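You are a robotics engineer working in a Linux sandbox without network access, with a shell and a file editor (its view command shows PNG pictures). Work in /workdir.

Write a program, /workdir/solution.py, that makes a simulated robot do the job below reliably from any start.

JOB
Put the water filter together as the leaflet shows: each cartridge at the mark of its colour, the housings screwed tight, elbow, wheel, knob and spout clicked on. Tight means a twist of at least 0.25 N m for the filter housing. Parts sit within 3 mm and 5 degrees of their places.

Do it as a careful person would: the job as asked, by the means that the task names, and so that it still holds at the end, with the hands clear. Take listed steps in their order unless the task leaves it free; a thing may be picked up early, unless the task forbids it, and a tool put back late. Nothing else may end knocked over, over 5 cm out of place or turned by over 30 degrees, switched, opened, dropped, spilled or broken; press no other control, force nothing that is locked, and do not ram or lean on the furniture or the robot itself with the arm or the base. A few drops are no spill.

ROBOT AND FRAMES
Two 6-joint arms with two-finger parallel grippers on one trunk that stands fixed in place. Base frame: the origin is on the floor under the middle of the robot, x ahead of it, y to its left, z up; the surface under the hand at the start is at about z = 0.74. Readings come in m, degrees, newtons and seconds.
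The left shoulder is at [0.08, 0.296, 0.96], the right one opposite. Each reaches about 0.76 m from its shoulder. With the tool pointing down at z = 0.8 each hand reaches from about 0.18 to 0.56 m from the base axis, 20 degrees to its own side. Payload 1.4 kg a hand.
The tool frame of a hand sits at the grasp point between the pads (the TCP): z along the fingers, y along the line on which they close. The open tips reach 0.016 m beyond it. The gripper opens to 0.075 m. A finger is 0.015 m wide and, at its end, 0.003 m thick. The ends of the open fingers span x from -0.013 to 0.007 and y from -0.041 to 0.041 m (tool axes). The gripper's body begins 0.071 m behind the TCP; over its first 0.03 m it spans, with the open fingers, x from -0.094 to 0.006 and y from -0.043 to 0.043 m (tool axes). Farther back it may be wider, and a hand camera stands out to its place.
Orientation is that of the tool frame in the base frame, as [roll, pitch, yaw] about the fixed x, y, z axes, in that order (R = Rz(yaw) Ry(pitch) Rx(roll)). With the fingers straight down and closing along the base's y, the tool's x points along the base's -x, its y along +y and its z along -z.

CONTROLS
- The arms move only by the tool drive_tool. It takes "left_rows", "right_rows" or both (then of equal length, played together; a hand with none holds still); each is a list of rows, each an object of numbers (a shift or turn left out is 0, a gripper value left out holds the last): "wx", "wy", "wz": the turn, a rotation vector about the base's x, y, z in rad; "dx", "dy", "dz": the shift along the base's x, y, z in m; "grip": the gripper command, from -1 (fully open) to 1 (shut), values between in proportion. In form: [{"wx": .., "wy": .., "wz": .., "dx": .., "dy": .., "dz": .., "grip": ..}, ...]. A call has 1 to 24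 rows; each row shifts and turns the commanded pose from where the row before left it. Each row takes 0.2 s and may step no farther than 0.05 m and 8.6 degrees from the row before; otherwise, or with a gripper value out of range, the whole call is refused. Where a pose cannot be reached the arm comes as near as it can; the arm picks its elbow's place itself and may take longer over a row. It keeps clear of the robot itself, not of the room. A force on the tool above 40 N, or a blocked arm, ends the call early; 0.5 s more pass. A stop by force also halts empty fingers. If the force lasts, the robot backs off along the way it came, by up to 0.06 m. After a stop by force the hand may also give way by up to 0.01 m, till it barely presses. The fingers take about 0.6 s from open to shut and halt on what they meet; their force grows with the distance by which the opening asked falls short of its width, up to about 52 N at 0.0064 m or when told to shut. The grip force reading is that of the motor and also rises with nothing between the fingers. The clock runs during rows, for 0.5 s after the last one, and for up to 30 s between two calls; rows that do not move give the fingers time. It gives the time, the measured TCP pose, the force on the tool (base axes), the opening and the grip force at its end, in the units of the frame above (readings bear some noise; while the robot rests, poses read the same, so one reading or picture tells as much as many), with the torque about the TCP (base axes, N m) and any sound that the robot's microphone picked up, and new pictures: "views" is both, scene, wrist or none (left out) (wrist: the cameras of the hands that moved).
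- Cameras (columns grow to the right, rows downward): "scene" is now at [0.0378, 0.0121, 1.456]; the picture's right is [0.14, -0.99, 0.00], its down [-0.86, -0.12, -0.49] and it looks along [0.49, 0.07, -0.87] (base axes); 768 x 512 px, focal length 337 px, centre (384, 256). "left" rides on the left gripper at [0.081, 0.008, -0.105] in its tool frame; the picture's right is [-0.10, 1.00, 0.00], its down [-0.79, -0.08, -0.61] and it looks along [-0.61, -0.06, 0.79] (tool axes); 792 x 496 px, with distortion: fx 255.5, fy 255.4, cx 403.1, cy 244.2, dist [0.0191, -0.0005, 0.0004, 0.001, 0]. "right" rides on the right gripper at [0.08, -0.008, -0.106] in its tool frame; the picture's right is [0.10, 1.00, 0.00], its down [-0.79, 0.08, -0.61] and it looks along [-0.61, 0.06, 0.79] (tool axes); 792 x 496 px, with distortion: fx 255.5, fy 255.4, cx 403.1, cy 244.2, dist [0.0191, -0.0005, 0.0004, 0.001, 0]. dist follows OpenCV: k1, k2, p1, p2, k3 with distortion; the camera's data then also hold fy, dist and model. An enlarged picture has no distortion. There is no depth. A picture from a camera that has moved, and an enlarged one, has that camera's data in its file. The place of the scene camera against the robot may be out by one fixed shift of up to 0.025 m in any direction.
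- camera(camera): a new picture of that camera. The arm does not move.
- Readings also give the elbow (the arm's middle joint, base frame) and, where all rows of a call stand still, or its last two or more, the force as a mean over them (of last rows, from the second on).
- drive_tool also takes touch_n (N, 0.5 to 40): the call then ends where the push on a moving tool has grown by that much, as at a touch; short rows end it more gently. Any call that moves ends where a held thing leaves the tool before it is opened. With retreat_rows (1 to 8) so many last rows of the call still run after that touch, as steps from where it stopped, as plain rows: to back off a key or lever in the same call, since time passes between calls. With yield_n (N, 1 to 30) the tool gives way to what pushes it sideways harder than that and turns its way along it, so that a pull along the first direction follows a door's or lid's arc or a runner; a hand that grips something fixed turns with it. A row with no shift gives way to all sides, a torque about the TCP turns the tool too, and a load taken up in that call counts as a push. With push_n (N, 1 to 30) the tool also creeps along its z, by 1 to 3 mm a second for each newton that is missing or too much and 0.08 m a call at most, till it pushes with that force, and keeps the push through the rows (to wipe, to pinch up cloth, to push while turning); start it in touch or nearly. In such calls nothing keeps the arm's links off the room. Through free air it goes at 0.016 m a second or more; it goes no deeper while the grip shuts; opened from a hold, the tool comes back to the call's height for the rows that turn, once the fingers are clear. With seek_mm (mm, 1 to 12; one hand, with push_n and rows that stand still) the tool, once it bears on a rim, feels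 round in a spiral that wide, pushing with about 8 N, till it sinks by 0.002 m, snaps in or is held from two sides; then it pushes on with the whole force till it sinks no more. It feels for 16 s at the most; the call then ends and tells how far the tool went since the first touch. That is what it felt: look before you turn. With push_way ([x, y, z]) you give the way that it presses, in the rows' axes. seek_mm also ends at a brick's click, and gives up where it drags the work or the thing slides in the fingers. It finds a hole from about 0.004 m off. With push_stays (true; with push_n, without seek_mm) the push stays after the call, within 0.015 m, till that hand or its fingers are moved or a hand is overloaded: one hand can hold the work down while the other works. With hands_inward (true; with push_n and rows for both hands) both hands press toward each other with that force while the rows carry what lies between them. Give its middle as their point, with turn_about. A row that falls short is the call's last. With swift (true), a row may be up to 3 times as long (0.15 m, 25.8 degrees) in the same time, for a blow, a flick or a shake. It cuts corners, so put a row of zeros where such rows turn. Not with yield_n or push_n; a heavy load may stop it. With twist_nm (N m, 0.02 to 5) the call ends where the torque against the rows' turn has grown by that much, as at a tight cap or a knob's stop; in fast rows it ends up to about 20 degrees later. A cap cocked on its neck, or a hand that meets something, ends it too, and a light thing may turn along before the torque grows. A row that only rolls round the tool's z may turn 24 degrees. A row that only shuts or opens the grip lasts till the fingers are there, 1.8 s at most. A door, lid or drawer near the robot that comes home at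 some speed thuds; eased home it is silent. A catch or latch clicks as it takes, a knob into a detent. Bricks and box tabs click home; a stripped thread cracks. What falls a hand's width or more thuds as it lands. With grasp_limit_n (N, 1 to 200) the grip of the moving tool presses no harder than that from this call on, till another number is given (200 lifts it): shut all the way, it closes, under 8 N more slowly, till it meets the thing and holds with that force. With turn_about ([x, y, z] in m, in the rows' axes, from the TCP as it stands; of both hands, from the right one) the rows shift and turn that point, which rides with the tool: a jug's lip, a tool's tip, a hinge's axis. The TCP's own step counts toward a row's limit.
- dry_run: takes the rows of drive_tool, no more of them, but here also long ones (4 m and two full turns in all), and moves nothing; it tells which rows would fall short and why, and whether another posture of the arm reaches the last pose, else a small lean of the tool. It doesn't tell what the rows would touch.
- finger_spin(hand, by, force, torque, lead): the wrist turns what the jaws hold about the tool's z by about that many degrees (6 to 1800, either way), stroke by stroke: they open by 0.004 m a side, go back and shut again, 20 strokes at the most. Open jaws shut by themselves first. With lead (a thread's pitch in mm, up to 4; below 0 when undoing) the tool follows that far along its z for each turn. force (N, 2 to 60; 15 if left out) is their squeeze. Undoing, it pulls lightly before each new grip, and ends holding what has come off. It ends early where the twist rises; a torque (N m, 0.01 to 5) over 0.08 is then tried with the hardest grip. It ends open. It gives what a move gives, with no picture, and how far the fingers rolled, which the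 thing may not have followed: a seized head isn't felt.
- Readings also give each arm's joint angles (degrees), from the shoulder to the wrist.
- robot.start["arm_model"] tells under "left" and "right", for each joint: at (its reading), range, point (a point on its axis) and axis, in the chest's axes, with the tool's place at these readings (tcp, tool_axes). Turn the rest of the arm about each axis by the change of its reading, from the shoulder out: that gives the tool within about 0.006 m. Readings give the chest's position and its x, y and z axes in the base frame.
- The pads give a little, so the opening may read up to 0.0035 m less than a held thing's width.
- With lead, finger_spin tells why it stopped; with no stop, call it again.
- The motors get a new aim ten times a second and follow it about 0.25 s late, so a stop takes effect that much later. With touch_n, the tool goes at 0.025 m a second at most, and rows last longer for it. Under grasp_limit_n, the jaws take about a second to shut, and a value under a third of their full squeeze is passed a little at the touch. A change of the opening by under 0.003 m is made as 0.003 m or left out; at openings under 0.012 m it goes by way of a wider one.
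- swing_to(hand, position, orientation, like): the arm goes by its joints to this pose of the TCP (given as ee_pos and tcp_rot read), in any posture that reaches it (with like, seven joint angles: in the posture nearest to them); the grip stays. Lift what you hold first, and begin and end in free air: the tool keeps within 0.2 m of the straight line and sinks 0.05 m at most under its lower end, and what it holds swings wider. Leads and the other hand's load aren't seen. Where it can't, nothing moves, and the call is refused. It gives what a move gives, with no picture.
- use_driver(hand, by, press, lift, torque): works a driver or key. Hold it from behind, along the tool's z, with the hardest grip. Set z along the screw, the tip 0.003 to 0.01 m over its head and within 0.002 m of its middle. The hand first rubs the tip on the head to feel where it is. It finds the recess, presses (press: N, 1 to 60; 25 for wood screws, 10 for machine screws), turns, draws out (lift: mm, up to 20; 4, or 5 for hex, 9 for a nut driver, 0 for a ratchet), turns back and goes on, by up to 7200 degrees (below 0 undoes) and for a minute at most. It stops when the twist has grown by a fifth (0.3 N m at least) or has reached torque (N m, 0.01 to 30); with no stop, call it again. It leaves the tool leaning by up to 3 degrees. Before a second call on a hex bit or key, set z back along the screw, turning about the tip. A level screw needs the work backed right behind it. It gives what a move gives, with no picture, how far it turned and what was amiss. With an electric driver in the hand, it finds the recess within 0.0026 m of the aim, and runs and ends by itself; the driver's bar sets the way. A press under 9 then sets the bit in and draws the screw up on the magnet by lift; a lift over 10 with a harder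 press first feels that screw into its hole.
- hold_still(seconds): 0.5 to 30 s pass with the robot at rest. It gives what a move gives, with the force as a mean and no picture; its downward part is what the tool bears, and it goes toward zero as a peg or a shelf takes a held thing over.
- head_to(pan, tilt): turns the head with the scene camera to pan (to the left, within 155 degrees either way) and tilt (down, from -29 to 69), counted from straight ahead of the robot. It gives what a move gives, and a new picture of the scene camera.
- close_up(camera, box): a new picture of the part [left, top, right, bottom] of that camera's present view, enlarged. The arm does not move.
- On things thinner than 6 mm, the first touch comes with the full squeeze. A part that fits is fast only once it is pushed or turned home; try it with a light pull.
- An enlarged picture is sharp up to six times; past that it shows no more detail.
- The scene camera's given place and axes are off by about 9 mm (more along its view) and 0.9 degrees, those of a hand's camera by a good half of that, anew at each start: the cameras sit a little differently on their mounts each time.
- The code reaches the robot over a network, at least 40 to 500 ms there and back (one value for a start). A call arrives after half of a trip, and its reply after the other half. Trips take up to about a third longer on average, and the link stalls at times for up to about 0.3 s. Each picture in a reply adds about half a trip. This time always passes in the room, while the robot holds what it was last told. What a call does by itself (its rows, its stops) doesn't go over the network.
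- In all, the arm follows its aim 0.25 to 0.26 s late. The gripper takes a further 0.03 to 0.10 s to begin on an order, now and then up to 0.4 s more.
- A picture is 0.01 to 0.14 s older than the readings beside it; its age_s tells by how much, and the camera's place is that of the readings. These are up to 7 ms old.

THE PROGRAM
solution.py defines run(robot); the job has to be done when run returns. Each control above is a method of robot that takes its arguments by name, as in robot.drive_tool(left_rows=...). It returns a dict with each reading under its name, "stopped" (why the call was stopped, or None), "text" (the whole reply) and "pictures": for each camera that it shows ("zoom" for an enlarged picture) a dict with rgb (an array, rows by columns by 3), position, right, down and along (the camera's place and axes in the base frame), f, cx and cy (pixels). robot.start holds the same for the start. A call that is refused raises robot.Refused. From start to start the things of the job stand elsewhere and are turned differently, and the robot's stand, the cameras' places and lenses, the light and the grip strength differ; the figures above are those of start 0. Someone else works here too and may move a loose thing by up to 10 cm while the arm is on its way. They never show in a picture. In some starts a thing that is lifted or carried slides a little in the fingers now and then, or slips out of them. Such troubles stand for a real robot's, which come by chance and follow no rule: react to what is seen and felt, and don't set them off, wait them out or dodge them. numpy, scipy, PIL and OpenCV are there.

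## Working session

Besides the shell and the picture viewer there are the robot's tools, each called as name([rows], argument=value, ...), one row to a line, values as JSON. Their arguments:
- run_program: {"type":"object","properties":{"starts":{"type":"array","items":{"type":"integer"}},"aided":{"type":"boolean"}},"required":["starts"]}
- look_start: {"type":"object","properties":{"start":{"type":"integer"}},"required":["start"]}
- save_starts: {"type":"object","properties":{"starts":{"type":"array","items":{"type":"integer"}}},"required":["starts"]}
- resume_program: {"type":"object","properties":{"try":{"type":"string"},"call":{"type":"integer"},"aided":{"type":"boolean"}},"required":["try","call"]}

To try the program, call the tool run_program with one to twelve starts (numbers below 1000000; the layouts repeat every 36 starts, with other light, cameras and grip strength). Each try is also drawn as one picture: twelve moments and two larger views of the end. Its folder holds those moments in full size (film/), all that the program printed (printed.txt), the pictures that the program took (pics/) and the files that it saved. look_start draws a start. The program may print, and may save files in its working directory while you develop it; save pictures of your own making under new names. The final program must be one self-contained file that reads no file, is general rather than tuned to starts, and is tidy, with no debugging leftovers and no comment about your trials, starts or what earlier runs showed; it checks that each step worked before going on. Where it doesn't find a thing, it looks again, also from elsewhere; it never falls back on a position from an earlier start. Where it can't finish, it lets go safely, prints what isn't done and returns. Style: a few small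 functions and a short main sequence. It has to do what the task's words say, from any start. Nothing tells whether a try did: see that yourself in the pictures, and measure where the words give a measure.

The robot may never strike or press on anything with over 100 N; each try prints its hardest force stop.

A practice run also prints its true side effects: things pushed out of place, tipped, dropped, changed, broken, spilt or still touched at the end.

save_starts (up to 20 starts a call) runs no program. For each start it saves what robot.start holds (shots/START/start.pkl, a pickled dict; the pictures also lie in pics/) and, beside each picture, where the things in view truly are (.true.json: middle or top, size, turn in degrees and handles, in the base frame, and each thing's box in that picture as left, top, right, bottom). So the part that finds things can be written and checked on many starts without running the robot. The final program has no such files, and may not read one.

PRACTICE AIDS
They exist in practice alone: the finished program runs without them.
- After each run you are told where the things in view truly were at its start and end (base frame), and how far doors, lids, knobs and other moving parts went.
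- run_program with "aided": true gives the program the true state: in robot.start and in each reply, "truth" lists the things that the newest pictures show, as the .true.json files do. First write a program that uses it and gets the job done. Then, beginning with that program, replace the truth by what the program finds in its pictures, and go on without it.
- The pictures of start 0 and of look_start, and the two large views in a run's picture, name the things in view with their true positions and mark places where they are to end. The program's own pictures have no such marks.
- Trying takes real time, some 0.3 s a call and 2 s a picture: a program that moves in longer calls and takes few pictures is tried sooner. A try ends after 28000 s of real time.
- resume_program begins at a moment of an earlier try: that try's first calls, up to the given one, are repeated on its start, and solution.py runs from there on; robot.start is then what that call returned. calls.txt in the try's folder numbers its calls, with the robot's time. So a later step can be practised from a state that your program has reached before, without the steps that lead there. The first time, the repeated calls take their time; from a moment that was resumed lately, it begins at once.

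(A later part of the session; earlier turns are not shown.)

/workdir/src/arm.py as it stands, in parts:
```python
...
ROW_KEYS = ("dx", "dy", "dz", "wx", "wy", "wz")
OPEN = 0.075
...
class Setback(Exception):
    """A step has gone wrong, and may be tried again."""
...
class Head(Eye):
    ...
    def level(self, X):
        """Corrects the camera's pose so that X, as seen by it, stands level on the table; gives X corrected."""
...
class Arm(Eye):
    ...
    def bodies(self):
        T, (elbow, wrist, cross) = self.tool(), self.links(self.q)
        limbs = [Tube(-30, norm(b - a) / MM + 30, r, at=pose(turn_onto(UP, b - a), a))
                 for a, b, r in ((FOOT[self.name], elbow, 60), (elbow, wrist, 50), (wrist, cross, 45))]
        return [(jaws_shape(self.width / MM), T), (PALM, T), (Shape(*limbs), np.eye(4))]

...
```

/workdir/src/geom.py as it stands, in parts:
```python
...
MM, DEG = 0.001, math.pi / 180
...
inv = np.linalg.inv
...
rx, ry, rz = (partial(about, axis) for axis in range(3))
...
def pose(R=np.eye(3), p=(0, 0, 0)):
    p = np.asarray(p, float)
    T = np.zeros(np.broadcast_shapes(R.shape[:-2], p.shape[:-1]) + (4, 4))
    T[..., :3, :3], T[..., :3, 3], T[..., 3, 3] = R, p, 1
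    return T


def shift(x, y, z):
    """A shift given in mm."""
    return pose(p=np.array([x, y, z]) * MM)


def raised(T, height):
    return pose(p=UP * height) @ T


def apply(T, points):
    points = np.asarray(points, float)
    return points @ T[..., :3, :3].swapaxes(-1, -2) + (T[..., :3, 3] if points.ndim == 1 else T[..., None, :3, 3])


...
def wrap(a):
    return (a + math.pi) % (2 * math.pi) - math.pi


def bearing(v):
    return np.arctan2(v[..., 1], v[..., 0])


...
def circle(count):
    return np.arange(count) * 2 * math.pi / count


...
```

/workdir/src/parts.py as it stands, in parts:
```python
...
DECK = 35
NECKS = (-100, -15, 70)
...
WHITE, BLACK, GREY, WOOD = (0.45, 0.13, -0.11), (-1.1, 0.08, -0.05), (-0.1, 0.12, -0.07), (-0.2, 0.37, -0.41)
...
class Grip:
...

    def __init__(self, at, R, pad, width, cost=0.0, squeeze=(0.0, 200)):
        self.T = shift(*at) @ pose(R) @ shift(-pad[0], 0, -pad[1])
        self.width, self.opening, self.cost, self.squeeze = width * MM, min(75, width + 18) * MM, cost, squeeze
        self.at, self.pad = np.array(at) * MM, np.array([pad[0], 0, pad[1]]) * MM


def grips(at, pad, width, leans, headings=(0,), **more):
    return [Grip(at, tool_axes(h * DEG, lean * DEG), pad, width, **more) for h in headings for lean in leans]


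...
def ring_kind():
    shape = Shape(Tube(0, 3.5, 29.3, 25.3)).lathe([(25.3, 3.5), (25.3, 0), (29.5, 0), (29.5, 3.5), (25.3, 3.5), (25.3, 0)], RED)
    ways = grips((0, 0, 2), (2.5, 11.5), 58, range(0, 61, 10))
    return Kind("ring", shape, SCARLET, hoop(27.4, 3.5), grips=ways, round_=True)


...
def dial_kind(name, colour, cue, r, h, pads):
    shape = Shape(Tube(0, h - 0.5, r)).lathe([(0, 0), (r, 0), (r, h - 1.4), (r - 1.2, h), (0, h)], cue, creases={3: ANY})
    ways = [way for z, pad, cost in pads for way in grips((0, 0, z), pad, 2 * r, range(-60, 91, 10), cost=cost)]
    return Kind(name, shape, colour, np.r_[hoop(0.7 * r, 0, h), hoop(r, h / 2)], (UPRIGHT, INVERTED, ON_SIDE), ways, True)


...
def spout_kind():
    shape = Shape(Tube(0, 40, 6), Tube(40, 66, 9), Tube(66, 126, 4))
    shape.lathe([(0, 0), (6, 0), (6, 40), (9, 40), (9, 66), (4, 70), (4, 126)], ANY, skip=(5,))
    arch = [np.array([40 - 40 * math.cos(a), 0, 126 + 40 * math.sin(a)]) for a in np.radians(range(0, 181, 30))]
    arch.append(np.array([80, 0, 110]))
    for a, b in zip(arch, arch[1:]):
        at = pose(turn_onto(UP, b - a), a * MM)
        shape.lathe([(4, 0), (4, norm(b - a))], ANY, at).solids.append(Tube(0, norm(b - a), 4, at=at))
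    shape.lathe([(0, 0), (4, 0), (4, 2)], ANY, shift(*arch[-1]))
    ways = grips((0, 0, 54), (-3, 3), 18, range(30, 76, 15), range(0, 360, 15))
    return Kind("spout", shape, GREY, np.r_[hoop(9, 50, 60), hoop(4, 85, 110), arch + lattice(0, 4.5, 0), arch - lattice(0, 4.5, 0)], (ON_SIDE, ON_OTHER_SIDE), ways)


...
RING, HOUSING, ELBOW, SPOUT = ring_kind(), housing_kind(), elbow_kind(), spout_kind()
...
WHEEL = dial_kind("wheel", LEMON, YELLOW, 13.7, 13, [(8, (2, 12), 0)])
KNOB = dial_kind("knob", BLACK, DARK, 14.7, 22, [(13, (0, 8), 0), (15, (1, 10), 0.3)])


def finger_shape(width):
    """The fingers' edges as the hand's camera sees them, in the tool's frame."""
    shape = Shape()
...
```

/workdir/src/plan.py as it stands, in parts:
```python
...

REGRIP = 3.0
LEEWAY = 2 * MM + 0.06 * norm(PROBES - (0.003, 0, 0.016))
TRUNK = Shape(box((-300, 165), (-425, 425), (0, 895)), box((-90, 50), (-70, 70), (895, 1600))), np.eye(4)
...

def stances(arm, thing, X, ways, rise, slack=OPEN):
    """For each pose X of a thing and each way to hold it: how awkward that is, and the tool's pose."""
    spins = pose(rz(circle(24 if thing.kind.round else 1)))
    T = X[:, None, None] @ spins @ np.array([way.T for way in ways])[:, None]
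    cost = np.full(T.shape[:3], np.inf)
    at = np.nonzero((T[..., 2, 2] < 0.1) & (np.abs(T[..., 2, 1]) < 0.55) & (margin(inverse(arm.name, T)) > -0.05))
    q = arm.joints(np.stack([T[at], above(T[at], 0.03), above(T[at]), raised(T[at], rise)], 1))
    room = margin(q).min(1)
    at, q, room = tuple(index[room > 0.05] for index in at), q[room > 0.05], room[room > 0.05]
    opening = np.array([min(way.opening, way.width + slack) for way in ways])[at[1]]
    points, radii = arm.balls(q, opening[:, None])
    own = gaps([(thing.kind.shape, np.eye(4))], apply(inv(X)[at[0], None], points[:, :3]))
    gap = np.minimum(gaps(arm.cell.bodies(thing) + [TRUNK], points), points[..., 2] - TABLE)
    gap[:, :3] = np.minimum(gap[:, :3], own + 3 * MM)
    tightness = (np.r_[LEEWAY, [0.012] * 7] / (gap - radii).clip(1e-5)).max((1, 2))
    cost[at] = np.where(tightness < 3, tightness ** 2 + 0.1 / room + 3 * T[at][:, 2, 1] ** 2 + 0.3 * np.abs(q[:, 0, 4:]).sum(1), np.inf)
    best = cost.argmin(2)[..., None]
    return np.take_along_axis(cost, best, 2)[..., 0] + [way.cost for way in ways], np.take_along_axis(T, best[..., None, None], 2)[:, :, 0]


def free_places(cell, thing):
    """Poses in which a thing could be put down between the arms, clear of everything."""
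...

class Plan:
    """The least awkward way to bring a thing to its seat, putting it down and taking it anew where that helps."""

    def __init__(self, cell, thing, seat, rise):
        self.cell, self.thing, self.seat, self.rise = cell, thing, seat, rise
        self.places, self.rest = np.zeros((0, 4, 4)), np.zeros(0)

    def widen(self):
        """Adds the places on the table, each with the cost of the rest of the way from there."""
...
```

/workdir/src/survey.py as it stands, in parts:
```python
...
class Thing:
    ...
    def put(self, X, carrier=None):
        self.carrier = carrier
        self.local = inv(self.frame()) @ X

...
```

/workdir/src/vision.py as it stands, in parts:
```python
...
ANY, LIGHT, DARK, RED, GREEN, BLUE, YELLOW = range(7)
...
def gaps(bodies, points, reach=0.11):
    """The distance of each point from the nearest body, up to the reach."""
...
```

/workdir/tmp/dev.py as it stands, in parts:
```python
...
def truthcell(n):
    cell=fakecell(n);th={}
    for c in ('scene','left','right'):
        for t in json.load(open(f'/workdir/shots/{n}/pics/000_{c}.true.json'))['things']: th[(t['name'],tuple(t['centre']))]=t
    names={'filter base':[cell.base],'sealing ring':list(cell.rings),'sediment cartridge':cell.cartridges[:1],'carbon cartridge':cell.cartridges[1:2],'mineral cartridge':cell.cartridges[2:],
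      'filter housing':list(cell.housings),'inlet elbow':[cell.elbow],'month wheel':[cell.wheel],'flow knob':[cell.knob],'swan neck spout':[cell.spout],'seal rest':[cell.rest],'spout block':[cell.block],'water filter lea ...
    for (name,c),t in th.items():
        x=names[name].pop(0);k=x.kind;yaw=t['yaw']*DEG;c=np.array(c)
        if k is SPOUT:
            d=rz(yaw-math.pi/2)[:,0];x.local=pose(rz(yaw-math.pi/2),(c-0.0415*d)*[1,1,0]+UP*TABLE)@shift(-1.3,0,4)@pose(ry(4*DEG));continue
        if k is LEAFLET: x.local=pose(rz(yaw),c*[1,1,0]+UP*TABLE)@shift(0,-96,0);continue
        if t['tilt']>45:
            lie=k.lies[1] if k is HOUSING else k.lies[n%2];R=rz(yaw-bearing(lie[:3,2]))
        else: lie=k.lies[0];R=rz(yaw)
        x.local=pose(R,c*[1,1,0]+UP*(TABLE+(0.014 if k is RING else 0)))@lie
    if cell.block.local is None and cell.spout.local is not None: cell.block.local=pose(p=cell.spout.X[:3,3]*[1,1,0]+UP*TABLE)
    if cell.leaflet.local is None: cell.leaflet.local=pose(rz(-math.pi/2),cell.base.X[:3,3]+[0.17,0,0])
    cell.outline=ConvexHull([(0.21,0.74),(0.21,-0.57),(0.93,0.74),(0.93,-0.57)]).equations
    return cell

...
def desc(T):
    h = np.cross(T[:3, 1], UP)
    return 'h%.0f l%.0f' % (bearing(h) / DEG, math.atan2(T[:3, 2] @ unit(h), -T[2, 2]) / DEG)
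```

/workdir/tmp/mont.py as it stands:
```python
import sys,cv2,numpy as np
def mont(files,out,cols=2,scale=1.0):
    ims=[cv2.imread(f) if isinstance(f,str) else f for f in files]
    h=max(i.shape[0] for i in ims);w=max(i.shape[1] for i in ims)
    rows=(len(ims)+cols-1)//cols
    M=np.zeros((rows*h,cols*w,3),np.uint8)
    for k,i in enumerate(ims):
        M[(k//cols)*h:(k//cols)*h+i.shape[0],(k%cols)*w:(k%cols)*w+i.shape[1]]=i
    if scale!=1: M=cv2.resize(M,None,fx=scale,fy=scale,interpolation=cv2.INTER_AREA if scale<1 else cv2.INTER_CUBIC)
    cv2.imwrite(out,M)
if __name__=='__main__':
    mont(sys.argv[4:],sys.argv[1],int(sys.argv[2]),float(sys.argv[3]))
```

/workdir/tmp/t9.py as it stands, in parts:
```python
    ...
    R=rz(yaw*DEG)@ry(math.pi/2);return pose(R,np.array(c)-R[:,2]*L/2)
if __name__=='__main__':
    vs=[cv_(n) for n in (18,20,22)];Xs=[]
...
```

```bash
cd /workdir && cut -c1-220 runs/023_start3/log.txt
```

```text
[1 213s] f 6.0 dev 29 mm 4.6 deg [ 0.07  1.59  0.85  2.18 -0.11  0.08] pos [-1.02  0.13 -2.4 ] [-0.09  0.29  0.1 ] F [-0.7, -0.6, 7.1] [-0.01, 0.2, 0.03]
[2 214s] f 12.0 dev 58 mm 9.3 deg [0.02 3.15 1.85 4.26 0.07 0.07] pos [-1.5   0.57 -4.4 ] [-0.3   0.54  0.05] F [-5.0, -1.3, 12.5] [0.01, 0.22, 0.04]
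[3 216s] f 15.0 dev 73 mm 11.4 deg [ 0.09  3.89  2.58  4.94 -0.1  -0.01] pos [-1.86  0.95 -5.29] [-0.2   0.88  0.08] F [-6.5, -2.2, 15.4] [-0.04, 0.27, -0.01]
[4 216s] f 17.0 dev 83 mm 13.0 deg [ 0.12  4.4   2.95  5.6  -0.12 -0.  ] pos [-1.93  0.93 -5.89] [-0.23  0.97  0.08] F [-4.4, -2.5, 16.5] [-0.04, 0.28, 0.03]
[5 218s]   !! drive_tool None {'heard': 'snap'}
[5 218s] f 19.0 dev 91 mm 14.8 deg [ 0.21  4.99  2.73  7.07 -0.23 -0.06] pos [-2.5   0.72 -7.3 ] [-0.11  0.8   0.05] F [-6.3, -2.6, 19.4] [-0.1, 0.11, -0.05]
[6 220s] relax dev 10 mm 1.7 deg [0.17 0.72 0.01 0.92 0.14 0.02] pos [-0.47 -1.89 -1.8 ] [-0.12 -0.04 -0.25] F [-1.8, 0.8, 4.6] [-0.06, -0.47, -0.31]
[7 221s] open dev 11 mm 1.8 deg [-0.06  0.8   0.    0.97  0.33 -0.08] pos [-0.39 -0.32 -1.1 ] [-0.15 -0.15 -0.23] F [0.8, 1.0, -0.2] [-0.03, 0.01, 0.01]
[9 224s] shut dev 10 mm 2.0 deg [-0.06  0.02 -3.98  5.85  0.66 -0.02] pos [-3.26 -2.1  -8.28] [-0.12 -1.92 -0.46] F [0.7, 0.1, 0.6] [-0.09, 0.03, -0.01]
[10 226s] twist -3 dev 1 mm 3.1 deg [ 0.12  0.07 -3.    5.83 -0.67  0.77] pos [ 1.99  0.65 -0.67] [ 0.33 -2.93 -2.12] F [-1.6, 0.2, 4.6] [-0.1, -0.04, 0.01]
[11 227s] twist -6 dev 1 mm 3.3 deg [-0.11  0.15 -3.32  6.39 -0.18  0.77] pos [ 2.03  1.22 -0.25] [ 0.22 -3.26 -5.29] F [0.4, 0.5, 0.9] [-0.04, 0.01, 0.11]
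[12 228s] twist -10 dev 1 mm 3.3 deg [-0.2   0.17 -3.38  6.43  0.01  0.78] pos [ 1.69  1.57 -0.35] [ 0.27 -3.23 -9.34] F [1.1, -0.6, 0.2] [-0.08, 0.0, 0.07]
[13 230s] twist -15 dev 2 mm 3.5 deg [-0.26  0.23 -3.63  6.86  0.04  0.89] pos [ 1.58  2.17 -0.24] [  0.45  -3.38 -14.24] F [-1.0, -1.2, 0.6] [0.0, 0.0, 0.06]
[14 232s] twist -20 dev 2 mm 2.8 deg [-0.39  0.2  -3.07  5.64  0.31  0.8 ] pos [ 0.61  2.62 -0.89] [  0.31  -2.7  -19.38] F [-0.1, 0.4, 0.6] [-0.02, -0.01, 0.11]
[15 234s] twist -30 dev 3 mm 2.6 deg [-0.49  0.32 -3.25  5.66  0.38  0.7 ] pos [-0.12  3.9  -1.6 ] [  0.65  -2.5  -29.37] F [0.1, -1.2, 1.2] [0.07, -0.02, 0.06]
[16 236s] twist -40 dev 5 mm 2.1 deg [-0.59  0.27 -2.96  4.94  0.45  0.64] pos [-0.67  5.07 -3.03] [  0.65  -1.97 -39.34] F [-1.5, -1.0, 1.5] [0.05, -0.01, 0.07]
[17 237s] open dev 5 mm 1.6 deg [-0.61  0.13 -2.6   4.05  0.87  0.33] pos [-1.9   3.75 -3.85] [  0.23  -1.64 -39.8 ] F [-0.6, -0.4, -0.2] [0.06, 0.0, 0.08]
[17 237s] cpu 0.30108365
```

```bash
cd /workdir && python - <<'E'
exec(open('/workdir/tmp/dev.py').read())
L=pickle.load(open('/workdir/runs/023_start3/log.pkl','rb'))
for i,(n,k,r) in enumerate(L):
    rows=k['right_rows'];print(i+1,len(rows),np.sum([[x[a] for a in ROW_KEYS] for x in rows],0)*[1000,1000,1000,57,57,57],rows[0].get('grip'),r['right_ee_pos'],r['right_tcp_rot'],r['right_joint angles'],r['right_gripper_width'],r['right_gripper_force'])
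for i in (6,7,8):print([x for x in L[i][2]['text'].split('\n') if not x.startswith(('left','chest','head','right_'))])
E
```

```text
1 3 [-16.92  -1.75 -26.48  -0.77   4.84   0.04] None [0.5634, -0.2114, 0.8425] [180.0, 50.0, -162.8] [8.2, 31.3, 0.0, 110.2, -11.2, 83.1, -5.8] 0.0168 58.5
2 3 [-18.5   -2.05 -24.86  -0.78   4.84   0.05] None [0.5631, -0.2108, 0.8405] [-179.8, 49.7, -162.7] [8.4, 31.6, 0.0, 110.1, -11.1, 83.4, -5.8] 0.0168 59.4
3 2 [ -9.8   -1.14 -11.79  -0.4    2.42   0.03] None [0.563, -0.2105, 0.8396] [179.9, 49.4, -162.9] [8.4, 31.8, 0.0, 109.8, -10.7, 83.3, -5.7] 0.0168 59.1
4 1 [-6.73 -0.8  -7.62 -0.27  1.61  0.02] None [0.563, -0.2105, 0.839] [179.9, 49.3, -162.9] [8.4, 31.9, 0.0, 109.7, -10.6, 83.4, -5.7] 0.0168 59.1
5 1 [-6.87 -0.83 -7.42 -0.27  1.61  0.02] None [0.5623, -0.2108, 0.8376] [179.8, 49.5, -163.0] [8.4, 31.9, 0.0, 110.3, -11.3, 83.3, -5.6] 0.0168 58.9
6 7 [ 53.36   6.02  67.69   2.22 -13.7   -0.14] None [0.5637, -0.2134, 0.8431] [-179.8, 50.3, -163.0] [8.1, 31.2, 0.0, 110.5, -11.7, 83.3, -5.7] 0.0168 59.3
7 1 [-0.  0.  0. -0. -0.  0.] 0.19999999999999996 [0.5637, -0.2118, 0.8438] [-179.7, 50.4, -162.9] [8.3, 31.1, 0.0, 110.6, -11.8, 83.5, -5.6] 0.0298 0.1
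8 1 [ 5.46  0.55 10.48  0.25 -1.61 -0.01] None [0.5606, -0.2114, 0.8382] [-179.2, 52.0, -162.4] [8.4, 31.1, 0.0, 113.5, -16.3, 83.6, -5.6] 0.0298 0.1
9 1 [ 0.  0.  0.  0.  0. -0.] 1.0 [0.5595, -0.2136, 0.8366] [-178.9, 52.1, -162.5] [8.3, 31.1, 0.0, 114.1, -17.0, 83.8, -5.7] 0.0174 14.2
10 4 [-4.76 -1.79 -8.3  -0.17 -1.91 -3.44] None [0.5593, -0.2131, 0.8358] [-178.0, 55.0, -163.9] [9.0, 30.8, 0.0, 117.4, -23.2, 86.2, -4.1] 0.0174 13.9
11 3 [-0.05  0.22  0.    0.   -0.   -2.98] None [0.5591, -0.2123, 0.8362] [-177.8, 55.3, -166.9] [10.0, 30.8, 0.0, 117.8, -23.9, 89.6, -1.8] 0.0174 13.6
12 3 [-0.04  0.29 -0.    0.   -0.   -3.98] None [0.5588, -0.2118, 0.8361] [-178.1, 55.3, -171.2] [11.2, 30.8, 0.0, 117.7, -23.8, 93.9, 1.4] 0.0172 12.6
13 4 [-0.03  0.37  0.    0.   -0.   -4.97] None [0.5586, -0.2111, 0.8362] [-178.6, 55.5, -176.5] [12.6, 31.0, 0.0, 117.5, -23.5, 98.9, 5.2] 0.0174 13.4
14 4 [ 0.01  0.37 -0.    0.   -0.   -4.97] None [0.5582, -0.2104, 0.8356] [-178.8, 54.8, 178.2] [14.0, 31.4, 0.0, 116.0, -20.9, 104.0, 9.3] 0.0174 14.0
15 7 [ 0.11  0.73 -0.    0.   -0.01 -9.95] None [0.5577, -0.209, 0.8349] [-179.8, 54.6, 167.4] [16.5, 32.6, 0.0, 113.1, -16.6, 113.5, 17.9] 0.0172 13.4
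16 7 [ 0.23  0.7  -0.    0.   -0.01 -9.95] None [0.5577, -0.2076, 0.8335] [179.9, 54.0, 157.2] [18.7, 34.7, 0.0, 108.1, -8.8, 122.3, 27.4] 0.0174 14.4
17 1 [-0.  0.  0. -0. -0.  0.] 0.19999999999999996 [0.5568, -0.2087, 0.8327] [-179.4, 53.7, 157.3] [18.7, 34.8, 0.0, 107.8, -8.0, 122.7, 27.6] 0.0304 0.0
['time_s: 221.3', "right hand out of reach, approached as far as the arm can: row 1 (row 1: the arm can't take that pose from this posture; short by 0.0 m and 3.0 degrees)", "right joints allow a turn about the tool's z of: [120.0, -110.0]", 'stops so far: 3']
['time_s: 222.2', "right joints allow a turn about the tool's z of: [120.0, -110.0]", 'stops so far: 3']
['time_s: 224.0', "right joints allow a turn about the tool's z of: [120.0, -110.0]", 'stops so far: 3']
```

```bash
cd /workdir && python - <<'E'
import pickle,glob,re,collections
import numpy as np
np.set_printoptions(precision=2,suppress=True)
K=("dx", "dy", "dz", "wx", "wy", "wz");tot=0
for f in sorted(glob.glob('/workdir/runs/*/log.pkl')):
    try:L=pickle.load(open(f,'rb'))
    except Exception as e: continue
    for i,l in enumerate(L):
        try:
            t=l[2]['text'];tot+=l[0]=='drive_tool'
            x=[x for x in t.split('\n') if 'reach' in x or 'short' in x]
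            if x:
                k=l[1];h='right' if 'right_rows' in k else 'left';rows=k[h+'_rows']
                print(f[14:27],i+1,len(rows),rows[0].get('grip'),l[2][h+'_joint angles'],x[0][50:200])
        except Exception as e: pass
print(tot)
L=pickle.load(open('/workdir/runs/023_start3/log.pkl','rb'));print(L[6][2].keys())
E
```

```text
008_start3/lo 19 18 None [0.7, -5.9, 0.0, 137.4, -40.9, 2.5, -0.2] rm can: row 18 (row 18: joint 5 at its end (1 is at the shoulder); short by 0.003 m and 2.0 degrees)
023_start3/lo 7 1 0.19999999999999996 [8.3, 31.1, 0.0, 110.6, -11.8, 83.5, -5.6] arm can: row 1 (row 1: the arm can't take that pose from this posture; short by 0.0 m and 3.0 degrees)
1258
dict_keys(['stopped', 'text', 'time_s', 'left_ee_pos', 'left_tcp_rot', 'left_ft_force', 'left_mean force', 'left_ft_torque', 'left_gripper_width', 'left_gripper_force', 'left_joint angles', 'left_elbow', 'right_ee_pos', 'right_tcp_rot', 'right_ft_force', 'right_mean force', 'right_ft_torque', 'right_gripper_width', 'right_gripper_force', 'right_joint angles', 'right_elbow', 'right hand out of reach, approached as far as the arm can', "right joints allow a turn about the tool's z of", 'chest position', 'chest axes', 'head pan, tilt', 'stops so far'])
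```

```bash
cd /workdir
grep -v "fit find\|fit sight" runs/018_start44/log.txt | cut -c1-170 | grep -v fit | sed -n '2,22p;58,90p'
```

```text
[62 126s] take housing right h-79 l-16
[69 141s] gripped housing 54.1 51.8 err [0.42 0.18 0.39]
[72 144s] bring True h30 l75
[84 165s] hover off [ 0.77 -0.26 18.75] tilt [-0.11 -0.18 -0.12] F [0.1, 1.0, -0.9] M [0.0, 0.01, -0.01] w 54.1
[85 166s] down 15 off [-0.08 -0.22 16.75] tilt [-0.01  0.03  0.37] F [0.7, -0.2, 0.3] M [-0.01, 0.0, 0.01] w 54.1
[86 168s] down 10 off [-1.26  0.47 12.59] tilt [0.24 0.21 0.38] F [1.6, 0.7, -0.9] M [-0.21, 0.29, 0.02] w 54.1
[87 169s] press off [-1.64 -0.48 11.4 ] tilt [0.11 0.24 0.36] F [1.5, 1.3, 3.3] M [-0.34, 0.24, -0.01] w 54.1
[88 170s] relax off [-2.19  0.25 12.96] tilt [0.37 0.38 0.47] F [1.9, 0.2, -0.6] M [-0.17, 0.23, 0.02] w 54.1
[92 175s] stands off [-2.28  1.53 12.51] tilt [0.12 0.48 0.47] F [1.1, -1.1, -0.9] M [0.02, -0.01, 0.02] w 68.0
[97 188s] stroke 0 36.4
[98 192s]   h 15 [-0.75  0.75 -0.3 ] [-0.09  0.37  0.7 ] [-0.8, -1.0, 4.3] [-0.04, -0.11, 0.09]
[99 195s]   h -15 [-0.31  0.75 -0.58] [0.1  0.09 0.62] [0.2, 0.6, 2.9] [-0.01, 0.05, 0.08]
[100 198s]   h -45 [ 0.28 -0.03 -0.62] [0.18 0.22 0.52] [-1.0, -0.8, 2.3] [-0.08, -0.1, 0.04]
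[105 204s] after off [-0.42  0.31 10.99] tilt [-0.15 -0.29  0.  ] F [3.6, 2.1, 1.2] M [-0.04, 0.0, -0.06] w 52.4
[108 212s] stroke 1 36.4
[109 215s]   h 15 [-0.77  1.49  0.9 ] [0.13 0.16 0.73] [1.7, 1.8, 4.5] [-0.1, 0.05, 0.04]
[110 218s]   h -15 [-0.26  0.98  0.53] [0.15 0.01 0.82] [-0.9, -1.1, 2.9] [-0.05, -0.11, 0.01]
[111 221s]   h -45 [0.19 0.29 0.57] [ 0.08 -0.16  0.88] [-1.2, -1.8, 3.3] [-0.14, -0.04, 0.01]
[116 227s] after off [-0.59  0.21 10.33] tilt [-0.15 -0.21  0.  ] F [-2.7, -1.1, -0.2] M [0.07, -0.02, 0.0] w 52.4
[121 237s] stroke 2 36.0
[122 240s]   h 15 [-1.23  1.01  1.68] [0.27 0.19 1.2 ] [0.7, -0.1, 5.9] [-0.22, 0.01, 0.09]
[200 405s]   h -15 [ 0.03 -0.    1.3 ] [ 0.21 -0.07  0.92] [0.9, 0.8, 3.6] [-0.24, 0.0, 0.05]
[201 408s]   h -45 [ 0.35 -0.34  1.44] [0.1  0.04 0.67] [-1.4, -0.8, 3.2] [-0.1, -0.04, 0.0]
[206 414s] after off [-0.29  0.17  4.6 ] tilt [-0.2  -0.37  0.  ] F [-1.9, 0.2, -0.4] M [0.03, 0.0, -0.05] w 52.0
[211 424s] stroke 10 36.0
[212 427s]   h 15 [-0.22  0.71  1.37] [0.73 0.16 0.89] [-3.4, -1.7, 5.7] [-0.07, -0.18, 0.0]
[213 430s]   h -15 [-0.37  0.34  1.15] [ 0.65 -0.29  1.  ] [-1.4, -0.6, 4.4] [-0.16, -0.11, 0.06]
[214 433s]   h -45 [ 0.78 -0.18  1.17] [ 0.37 -0.38  0.84] [-3.3, -4.2, 2.8] [-0.08, -0.2, 0.06]
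[219 439s] after off [-0.3   0.19  4.04] tilt [-0.18 -0.35  0.  ] F [-0.9, 0.1, -0.3] M [-0.02, -0.03, 0.0] w 52.0
[222 447s] stroke 11 36.0
[223 450s]   h 15 [-0.15  1.34  1.42] [0.41 0.03 1.43] [-0.2, 0.3, 5.2] [-0.15, -0.1, 0.04]
[224 453s]   h -15 [0.26 0.67 1.32] [ 0.29 -0.25  0.93] [-2.0, -0.2, 3.6] [-0.07, -0.15, 0.03]
[225 456s]   h -45 [0.76 0.15 1.35] [ 0.12 -0.66  0.96] [-1.2, -1.5, 2.7] [-0.19, -0.09, 0.03]
[230 462s] after off [-0.42  0.16  3.31] tilt [-0.21 -0.28  0.  ] F [0.7, 1.3, 0.1] M [0.02, -0.04, -0.05] w 52.4
[233 470s] stroke 12 36.0
[234 473s]   h 15 [-1.05  0.64  1.45] [0.07 0.24 1.43] [-0.6, -0.5, 5.4] [-0.07, -0.16, 0.06]
[235 476s]   h -15 [-0.48  0.4   1.23] [0.1  0.25 2.01] [-2.0, -2.4, 4.3] [-0.08, -0.12, 0.25]
[236 480s]   h -45 [2.93 1.92 1.56] [-0.37  0.19  3.72] [0.9, -1.7, 1.6] [-0.07, 0.0, 0.72]
[241 485s] after off [-0.44  0.14  2.78] tilt [-0.21 -0.22  0.  ] F [-0.6, -0.4, 0.5] M [-0.02, 0.0, -0.02] w 52.4
[244 494s] stroke 13 36.4
[245 497s]   h 15 [1.79 8.03 2.21] [ 1.47 -1.34  4.3 ] [2.8, 0.3, 3.1] [0.03, 0.13, 0.74]
[246 500s]   h -15 [12.32 10.83  4.28] [ 2.39 -2.58  2.48] [5.4, 2.6, 0.0] [0.12, -0.04, 0.55]
[247 503s]   !! drive_tool stopped in row 6 (right hand): the held thing left the tool; the commanded pose is now the measured one {}
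[247 503s] Traceback (most recent call last):
  File "solution.py", line 1485, in run
    try: _run(Recorder(robot))
         ~~~~^^^^^^^^^^^^^^^^^
  File "solution.py", line 1406, in run
    if n==44: housingtest(cell)
              ~~~~~~~~~~~^^^^^^
  File "solution.py", line 1393, in housingtest
    arm.follow(qs,0.5,free=False)
    ~~~~~~~~~~^^^^^^^^^^^^^^^^^^^
  File "solution.py", line 839, in follow
```

```bash
cd /workdir && python - <<'E'
p='src/parts.py';s=open(p).read()
s=s.replace('''    def __init__(self, at, R, pad, width, cost=0.0, squeeze=(0.0, 200)):
        self.T = shift(*at) @ pose(R) @ shift(-pad[0], 0, -pad[1])
        self.width, self.opening, self.cost, self.squeeze = width * MM, min(75, width + 18) * MM, cost, squeeze
''','''    def __init__(self, at, R, pad, width, cost=0.0, play=18):
        self.T = shift(*at) @ pose(R) @ shift(-pad[0], 0, -pad[1])
        self.width, self.opening, self.cost = width * MM, min(75, width + play) * MM, cost
''')
s=s.replace('''    ways = grips((0, 0, 2), (2.5, 11.5), 58, range(0, 61, 10))
''','''    ways = [way for y in (27.4, -27.4) for pad, cost in (((2.5, 12), 0), ((3, 14.8), 1))
            for way in grips((0, y, 2), pad, 4, range(0, 51, 10), cost=cost, play=9)]
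''')
s=s.replace('''    ways = grips((0, 0, 54), (-3, 3), 18, range(30, 76, 15), range(0, 360, 15))
''','''    ways = grips((0, 0, 54), (-3, 3), 18, (-30, -15, 50, 60, 75), range(0, 360, 15))
''')
s=s.replace('''KNOB = dial_kind("knob", BLACK, DARK, 14.7, 22, [(13, (0, 8), 0), (15, (1, 10), 0.3)])
''','''KNOB = dial_kind("knob", BLACK, DARK, 14.7, 22, [(13, (0, 8), 0), (15, (1, 10), 0.3)])
# Ways to hold a part that stands on its seat, in order to turn it there.
HANDLES = {HOUSING: grips((0, 0, 111), (0, 8), 37.4, (20, 30, 40, 50), range(0, 360, 15), play=15), ELBOW: ELBOW.grips,
           SPOUT: SPOUT.grips + grips((80, 0, 119), (0, 8), 8, (30, 45, 60, 75), range(0, 360, 15), cost=0.3)}
''')
open(p,'w').write(s)

p='src/plan.py';s=open(p).read()
s=s.replace('''def stances(arm, thing, X, ways, rise, slack=OPEN):
    """For each pose X of a thing and each way to hold it: how awkward that is, and the tool's pose."""
    spins = pose(rz(circle(24 if thing.kind.round else 1)))
''','''def stances(arm, thing, X, ways, rise, slack=OPEN, spin=True):
    """For each pose X of a thing and each way to hold it: how awkward that is, and the tool's pose."""
    spins = pose(rz(circle(24 if thing.kind.round and spin else 1)))
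''')
i=s.index('class Plan:')
s=s[:i]+'''def swivels(thing, seat):
    """The angles by which a thing can stand turned on its seat and from there be turned back past its neighbours."""
    if thing.kind.round:
        return np.zeros(1)
    cell, angles = thing.cell, np.radians(np.outer((1, -1), np.arange(15, 271, 15)))
    room = gaps(cell.bodies(thing, cell.base), apply(cell.base.X @ seat @ pose(rz(angles)), thing.kind.corners)).min(-1)
    return np.r_[0, angles[np.cumprod(room > 0.012, 1) > 0]]


class Plan:
    """The least awkward way to bring a thing to its seat, putting it down and taking it anew where that helps."""

    def __init__(self, thing, seat, rise):
        self.cell, self.thing, self.rise, angles = thing.cell, thing, rise, swivels(thing, seat)
        self.seats, self.turning = self.cell.base.X @ seat @ pose(rz(angles)), (angles != 0) * REGRIP + np.abs(angles)
        self.places, self.rest = np.zeros((0, 4, 4)), np.zeros(0)

    def widen(self):
        """Adds the places on the table, each with the cost of the rest of the way from there."""
        ways, arms = self.thing.kind.grips, self.cell.arms
        seating = {arm: self.seating(arm, ways)[0].min(0) for arm in arms}
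        self.places = free_places(self.cell, self.thing)
        self.handling = {arm: stances(arm, self.thing, self.places, ways, 0.04)[0] for arm in arms}
        self.rest = np.full(len(self.places), np.inf)
        for _ in range(3):
            self.rest = REGRIP + np.min([(self.handling[arm] + self.onward(arm, seating[arm])).min(1) for arm in arms], 0)

    def seating(self, arm, ways):
        cost, T = stances(arm, self.thing, self.seats, ways, self.rise, SLACK)
        return cost + self.turning[:, None], T

    def onward(self, arm, seating):
        """For each way to hold, the cost of the rest of the way."""
        return np.minimum(seating, (self.handling[arm] + self.rest[:, None]).min(0)) if len(self.places) else seating

    def take(self):
        """The arm, the way to hold and the tool's pose with which to pick the thing up."""
        ways, options = self.thing.kind.grips, []
        for arm in self.cell.arms:
            cost, T = stances(arm, self.thing, self.thing.X[None], ways, 0.05)
            options += zip(cost[0] + self.onward(arm, self.seating(arm, ways)[0].min(0)), [arm] * len(ways), ways, T[0])
        cost, *choice = min(options, key=lambda option: option[0])
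        if cost > 2.5 * REGRIP and not len(self.places):
            self.widen()
            return self.take() if len(self.places) else choice
        if cost == np.inf:
            raise Setback(f"the {self.thing.kind.name} is out of reach")
        return choice

    def bring(self, arm):
        """Whether the thing, as it is held, goes to its seat now, and its pose there or at a place on the table."""
        way = copy.copy(arm.way)
        way.T = inv(self.thing.local)
        cost, T = self.seating(arm, [way])
        if cost.min() == np.inf and not len(self.places):
            self.widen()
        if len(self.places):
            more = stances(arm, self.thing, self.places, [way], 0.04)
            cost, T = np.r_[cost, more[0] + self.rest[:, None]], np.r_[T, more[1]]
        if cost.min() == np.inf:
            raise Setback(f"there is nowhere to take the {self.thing.kind.name}")
        return cost.argmin() < len(self.seats), T[cost.argmin(), 0] @ self.thing.local


def stroke(thing, ways, angle):
    """The arm and the way to hold that turn a thing on its seat furthest towards the angle, and how far that is."""
    angles, options = np.linspace(0, angle, 2 + int(abs(angle) / (15 * DEG))), []
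    for arm in thing.cell.arms:
        cost = np.maximum.accumulate(stances(arm, thing, thing.X @ pose(rz(angles)), ways, 0, spin=False)[0])
        merits = (3 * np.abs(angles) + REGRIP * (angles == angle))[:, None] - cost
        i, j = np.unravel_index(merits[1:].argmax(), merits[1:].shape)
        options.append((merits[i + 1, j], arm, ways[j], angles[i + 1]))
    best, *choice = max(options, key=lambda option: option[0])
    if best == -np.inf:
        raise Setback(f"no hand gets at the {thing.kind.name}")
    return choice
'''
s=s.replace("REGRIP = 3.0\n","REGRIP, SLACK = 3.0, 0.008\n")
open(p,'w').write(s)

p='tmp/dev.py';s=open(p).read()
s=s.replace('''        if t['tilt']>45:
            lie=k.lies[1] if k is HOUSING else k.lies[n%2];R=rz(yaw-bearing(lie[:3,2]))
''','''        if t['tilt']>45 and k is ELBOW:
            lie=k.lies[1];assert lie[2,1]<-.9;R=rz(yaw+math.pi)
        elif t['tilt']>45:
            lie=k.lies[1];R=rz(yaw-bearing(lie[:3,2]))
''')
open(p,'w').write(s)
E
cat > tmp/t18.py <<'E'
exec(open('/workdir/tmp/dev.py').read())
only=os.environ.get('ONLY','')
for n in map(int,sys.argv[1:]):
    cell=truthcell(n);out=[];t0=time.time()
    flip=cell.base.X[1,0]>0;necks=[shift(x,0,DECK) for x in NECKS];o=necks[::-1] if flip else necks
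    S=[(r,raised(s,.0215),4) for r,s in zip(cell.rings,necks)]+[(c,s,24) for c,s in list(zip(cell.cartridges,necks))[::1 if flip else -1]]+[(h,raised(s,.012),80) for h,s in zip(cell.housings,o)]
    S+=[(cell.elbow,shift(-170,28,DECK)@pose(rz(math.pi)),14),(cell.wheel,shift(-170,-28,DECK),8),(cell.knob,shift(160,-28,DECK),12),(cell.spout,shift(160,30,DECK)@pose(rz(-math.pi/2)),22)]
    for th,seat,rise in S:
        if th.local is None: continue
        txt=th.kind.name[:5]+':';t1=time.time()
        if not only or th.kind.name[:5] in only:
          p=Plan(th,seat,rise*MM+0.012)
          try:
            for k in range(5):
                arm,way,T=p.take();txt+=f' {arm.name[0]} '+desc(T)
                th.put(T@inv(way.T));th.carrier=arm;th.local=inv(T)@th.local;arm.held=th;arm.way=way
                final,X=p.bring(arm);txt+='>'+desc(X@inv(th.local))
                arm.held=None;th.put(X)
                if final:break
            if th.kind is HOUSING:
                arm,way,a=stroke(th,HANDLES[HOUSING],-120*DEG);txt+=' S %s %s %.0f'%(arm.name[0],desc(th.X@way.T),a/DEG)
            elif not th.kind.round:
                A=swivels(th,seat);yaw=bearing((inv(cell.base.X@seat)@th.X)[:3,0]);left=-min(A,key=lambda a:abs(wrap(a-yaw))+0.01*abs(a))
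                while abs(left)>0.02:
                    arm,way,a=stroke(th,HANDLES[th.kind],left);txt+=' S %s %s @%.0f %.0f'%(arm.name[0],desc(th.X@way.T),way.at[0]/MM,a/DEG);left-=a;th.put(th.X@pose(rz(a)))
                    if abs(left)<=0.02:
                        arm,way,a=stroke(th,th.kind.grips,1e-6);txt+=' P %s %s'%(arm.name[0],desc(th.X@way.T))
          except Setback as e: txt+=' FAIL '+str(e)[:18]
          out.append(txt+' %.0fs'%(time.time()-t1))
        th.put(cell.base.X@seat@(shift(0,0,-8) if th.kind is HOUSING else shift(0,0,-21.5) if th.kind is RING else np.eye(4)),cell.base)
    print(n,cell.base.X[:2,3],'%.0f'%(bearing(cell.base.X[:3,0])/DEG),' | '.join(out),flush=True)
E
export OMP_NUM_THREADS=1 OPENBLAS_NUM_THREADS=1; (ONLY="elbow spout" python tmp/t18.py 0 1 3 6 > tmp/a.txt 2>&1 &  ONLY="elbow spout" python tmp/t18.py 7 8 9 10 > tmp/b.txt 2>&1; wait); cat tmp/a.txt tmp/b.txt
```

```text
0 [0.54 0.16] -102 elbow: l h3 l0>h60 l-0 l h60 l-30>h-57 l60 S l h123 l-45 @7 -14 FAIL no hand gets at th 12s | spout: l h-19 l58>h-27 l60 S r h78 l60 @80 -105 P r h48 l75 3s
1 [0.59 0.12] 99 elbow: l h-62 l-30>h9 l60 1s | spout: FAIL the spout is out o 8s
3 [ 0.53 -0.05] -90 elbow: l h-10 l-0>h-30 l0 l h-30 l-30>h-75 l60 S l h-75 l45 @7 -13 FAIL no hand gets at th 12s | spout: r h-20 l57>h-0 l60 S r h45 l75 @80 -94 S r h25 l60 @80 -40 P r h-105 l-30 3s
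6 [0.57 0.01] 85 elbow: FAIL the elbow is out o 12s | spout: r h-39 l57>h40 l60 1s
7 [ 0.56 -0.02] 87 elbow: l h-5 l0>h-0 l-0 l h-0 l-30>h-33 l60 S r h57 l45 @2 30 P r h-3 l45 14s | spout: r h-15 l58>h42 l60 S l h-18 l60 @0 15 P l h-18 l60 2s
8 [0.45 0.11] -91 elbow: l h-96 l-30>h-61 l60 S l h119 l-15 @7 -53 S l h-24 l45 @2 -67 P l h89 l-30 12s | spout: r h-48 l59>h-16 l60 S r h74 l60 @80 -90 P r h-76 l-30 11s
9 [0.55 0.12] 74 elbow: l h70 l-0>h60 l-0 l h60 l-30>h-16 l60 13s | spout: FAIL the spout is out o 8s
10 [0.48 0.14] -103 elbow: l h-100 l-30>h-58 l60 S l h122 l-30 @7 -27 S l h95 l-0 @7 -14 FAIL no hand gets at th 13s | spout: FAIL the spout is out o 11s
```

```bash
cd /workdir && cat > tmp/t20.py <<'E'
exec(open('/workdir/tmp/dev.py').read())
def mounted(n):
    cell=truthcell(n);necks=[shift(x,0,DECK) for x in NECKS]
    for th,s in zip(cell.housings,necks): th.put(cell.base.X@raised(s,.004),cell.base)
    for th in cell.rings+cell.cartridges: th.local=None
    return cell
if __name__=='__main__':
  for n in map(int,sys.argv[2:]):
    cell=mounted(n);th=getattr(cell,sys.argv[1])
    if th.local is None: print(n,'unseen');continue
    seat=shift(-170,28,DECK)@pose(rz(math.pi)) if th is cell.elbow else shift(160,30,DECK)@pose(rz(-math.pi/2))
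    print(n,'at',th.X[:3,3],'x %.0f'%(bearing(th.X[:3,0])/DEG),'seat',(cell.base.X@seat)[:3,3],'%.0f'%(bearing((cell.base.X@seat)[:3,0])/DEG))
    for arm in cell.arms:
        W=th.kind.grips
        for tag,X,rise,sl in (('now',th.X,0.05,OPEN),('seat',cell.base.X@seat,0.03,SLACK)):
            c,T=stances(arm,th,X[None],W,rise,sl)
            ok=np.flatnonzero(c[0]<np.inf)
            if len(ok):print('   ',arm.name,tag,'; '.join('[%s]%s %.1f'%(desc(W[i].T),desc(T[0,i]),c[0,i]) for i in ok[np.argsort(c[0,ok])][:6]))
E
python tmp/t20.py elbow 0 3 6 10; python tmp/t20.py spout 1 9 10 6 7 27 29 32 33
```

```text
0 at [0.39 0.43 0.75] x -87 seat [0.6  0.32 0.77] 78
    left now [h90 l90]h3 l0 0.7; [h90 l75]h3 l-15 1.9
    left seat [h-90 l30]h-12 l30 3.5; [h-90 l45]h-12 l45 4.1; [h-90 l60]h-12 l60 4.1
3 at [0.42 0.31 0.75] x -100 seat [0.56 0.12 0.77] 90
    left now [h90 l90]h-10 l-0 0.7
    left seat [h0 l-45]h90 l-45 1.4; [h0 l-30]h90 l-30 1.5; [h180 l45]h-90 l45 1.5; [h180 l60]h-90 l60 1.6; [h0 l-15]h90 l-15 2.7; [h0 l-60]h90 l-60 3.3
    right seat [h-90 l60]h0 l60 4.7
6 at [0.58 0.28 0.75] x -18 seat [ 0.52 -0.16  0.77] -95
    left seat [h90 l60]h-5 l60 1.8
    right seat [h90 l45]h-5 l45 0.6; [h180 l45]h85 l45 1.1; [h90 l30]h-5 l30 1.1; [h0 l-30]h-95 l-30 1.2; [h0 l-45]h-95 l-45 1.2; [h90 l60]h-5 l60 1.2
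10 at [0.35 0.49 0.75] x 170 seat [0.55 0.3  0.77] 77
    left now [h-90 l-90]h80 l-0 0.8; [h-90 l-75]h80 l15 1.4; [h90 l60]h-100 l-30 2.1; [h-90 l-60]h80 l30 2.3; [h-90 l-45]h80 l45 9.4
    left seat [h-90 l15]h-13 l15 2.2; [h-90 l30]h-13 l30 3.4; [h-90 l45]h-13 l45 4.1; [h-90 l60]h-13 l60 4.1
1 at [ 0.58 -0.2   0.74] x -81 seat [0.54 0.28 0.77] 9
    left seat [h-15 l60]h-6 l60 0.4; [h0 l60]h9 l60 0.5; [h-30 l60]h-21 l60 0.6; [h15 l60]h24 l60 0.6; [h30 l60]h39 l60 0.9; [h-45 l60]h-36 l60 0.9
    right now [h45 l60]h-36 l57 0.9; [h60 l60]h-21 l58 0.9; [h30 l60]h-51 l57 1.0; [h75 l60]h-6 l59 1.5; [h-150 l-30]h129 l-27 1.7; [h30 l50]h-51 l47 1.8
9 at [ 0.66 -0.17  0.74] x -59 seat [0.57 0.28 0.77] -16
    left seat [h15 l60]h-1 l60 0.4; [h0 l60]h-16 l60 0.5; [h30 l60]h14 l60 0.6; [h-15 l60]h-31 l60 0.7; [h45 l60]h29 l60 0.9; [h-30 l60]h-46 l60 0.9
    right now [h45 l60]h-14 l57 0.7; [h60 l60]h1 l58 0.8; [h75 l60]h16 l59 1.4; [h30 l50]h-29 l47 1.8; [h45 l50]h-14 l47 5.4
10 at [ 0.61 -0.14  0.74] x -114 seat [ 0.48 -0.02  0.77] 167
    left seat [h-135 l75]h32 l75 5.2; [h45 l-30]h-148 l-30 7.1
    right seat [h120 l-30]h-73 l-30 1.3; [h120 l-15]h-73 l-15 1.6; [h-120 l75]h47 l75 1.7; [h-105 l75]h62 l75 1.7; [h105 l-30]h-88 l-30 1.9; [h-90 l75]h77 l75 1.9
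6 at [ 0.63 -0.34  0.74] x -84 seat [0.55 0.17 0.77] -5
    left seat [h-15 l60]h-20 l60 0.4; [h0 l60]h-5 l60 0.5; [h-30 l60]h-35 l60 0.6; [h15 l60]h10 l60 0.6; [h30 l60]h25 l60 0.8; [h-45 l60]h-50 l60 0.9
    right now [h45 l60]h-39 l57 0.8; [h60 l60]h-24 l58 0.8; [h75 l60]h-9 l59 1.4; [h30 l50]h-54 l47 1.7; [h30 l60]h-54 l57 1.9; [h15 l50]h-69 l46 2.2
    right seat [h45 l60]h40 l60 0.8; [h30 l60]h25 l60 0.9; [h15 l60]h10 l60 1.4; [h45 l75]h40 l75 1.5; [h0 l75]h-5 l75 5.2; [h30 l75]h25 l75 8.4
7 at [ 0.59 -0.32  0.74] x -75 seat [0.54 0.14 0.77] -3
    left seat [h-15 l60]h-18 l60 0.4; [h0 l60]h-3 l60 0.5; [h-30 l60]h-33 l60 0.6; [h15 l60]h12 l60 0.7; [h-45 l60]h-48 l60 0.8; [h30 l60]h27 l60 0.9
    right now [h60 l60]h-15 l58 0.8; [h75 l60]h-0 l59 1.4; [h30 l50]h-45 l47 1.6; [h15 l50]h-60 l46 2.2; [h-165 l-30]h120 l-26 2.2; [h180 l-30]h105 l-26 2.5
    right seat [h45 l60]h42 l60 0.7; [h30 l60]h27 l60 0.7; [h15 l60]h12 l60 0.8; [h0 l60]h-3 l60 1.4; [h45 l75]h42 l75 1.5; [h15 l50]h12 l50 2.1
27 at [ 0.69 -0.15  0.74] x -83 seat [0.51 0.28 0.77] 7
    left seat [h-15 l60]h-8 l60 0.5; [h0 l60]h7 l60 0.5; [h15 l60]h22 l60 0.7; [h-30 l60]h-23 l60 0.7; [h30 l60]h37 l60 0.9; [h-45 l60]h-38 l60 0.9
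    right now [h75 l60]h-8 l59 1.7
    right seat [h45 l75]h52 l75 3.9
29 at [ 0.5  -0.32  0.74] x -88 seat [0.47 0.15 0.77] -13
    left seat [h0 l60]h-13 l60 0.5; [h-15 l60]h-28 l60 0.5; [h15 l60]h2 l60 0.6; [h-30 l60]h-43 l60 0.7; [h30 l60]h17 l60 0.8; [h0 l50]h-13 l50 0.9
    right now [h60 l60]h-28 l58 0.9; [h180 l-30]h92 l-26 1.2; [h-165 l-30]h107 l-26 1.2; [h75 l60]h-13 l59 1.5; [h30 l50]h-58 l47 1.7; [h180 l-15]h92 l-11 1.9
    right seat [h45 l60]h32 l60 0.7; [h30 l60]h17 l60 0.8; [h15 l60]h2 l60 1.0; [h45 l75]h32 l75 1.6; [h30 l75]h17 l75 1.7; [h15 l75]h2 l75 1.9
32 at [ 0.72 -0.26  0.74] x -81 seat [0.61 0.22 0.77] -6
    left seat [h0 l60]h-6 l60 0.4; [h-15 l60]h-21 l60 0.5; [h15 l60]h9 l60 0.6; [h-30 l60]h-36 l60 0.7; [h30 l60]h24 l60 0.8; [h0 l50]h-6 l50 0.9
    right now [h60 l60]h-21 l58 1.1; [h75 l60]h-6 l59 1.6
33 at [ 0.7  -0.26  0.74] x -58 seat [0.59 0.19 0.77] -3
    left seat [h-15 l60]h-18 l60 0.4; [h0 l60]h-3 l60 0.5; [h15 l60]h12 l60 0.6; [h-30 l60]h-33 l60 0.6; [h30 l60]h27 l60 0.8; [h-45 l60]h-48 l60 0.9
    right now [h45 l60]h-13 l57 0.7; [h60 l60]h2 l58 0.8; [h75 l60]h17 l59 1.6; [h30 l50]h-28 l47 1.9; [h45 l50]h-13 l47 5.4
    right seat [h45 l75]h42 l75 1.7; [h30 l75]h27 l75 1.8; [h15 l75]h12 l75 2.8
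```

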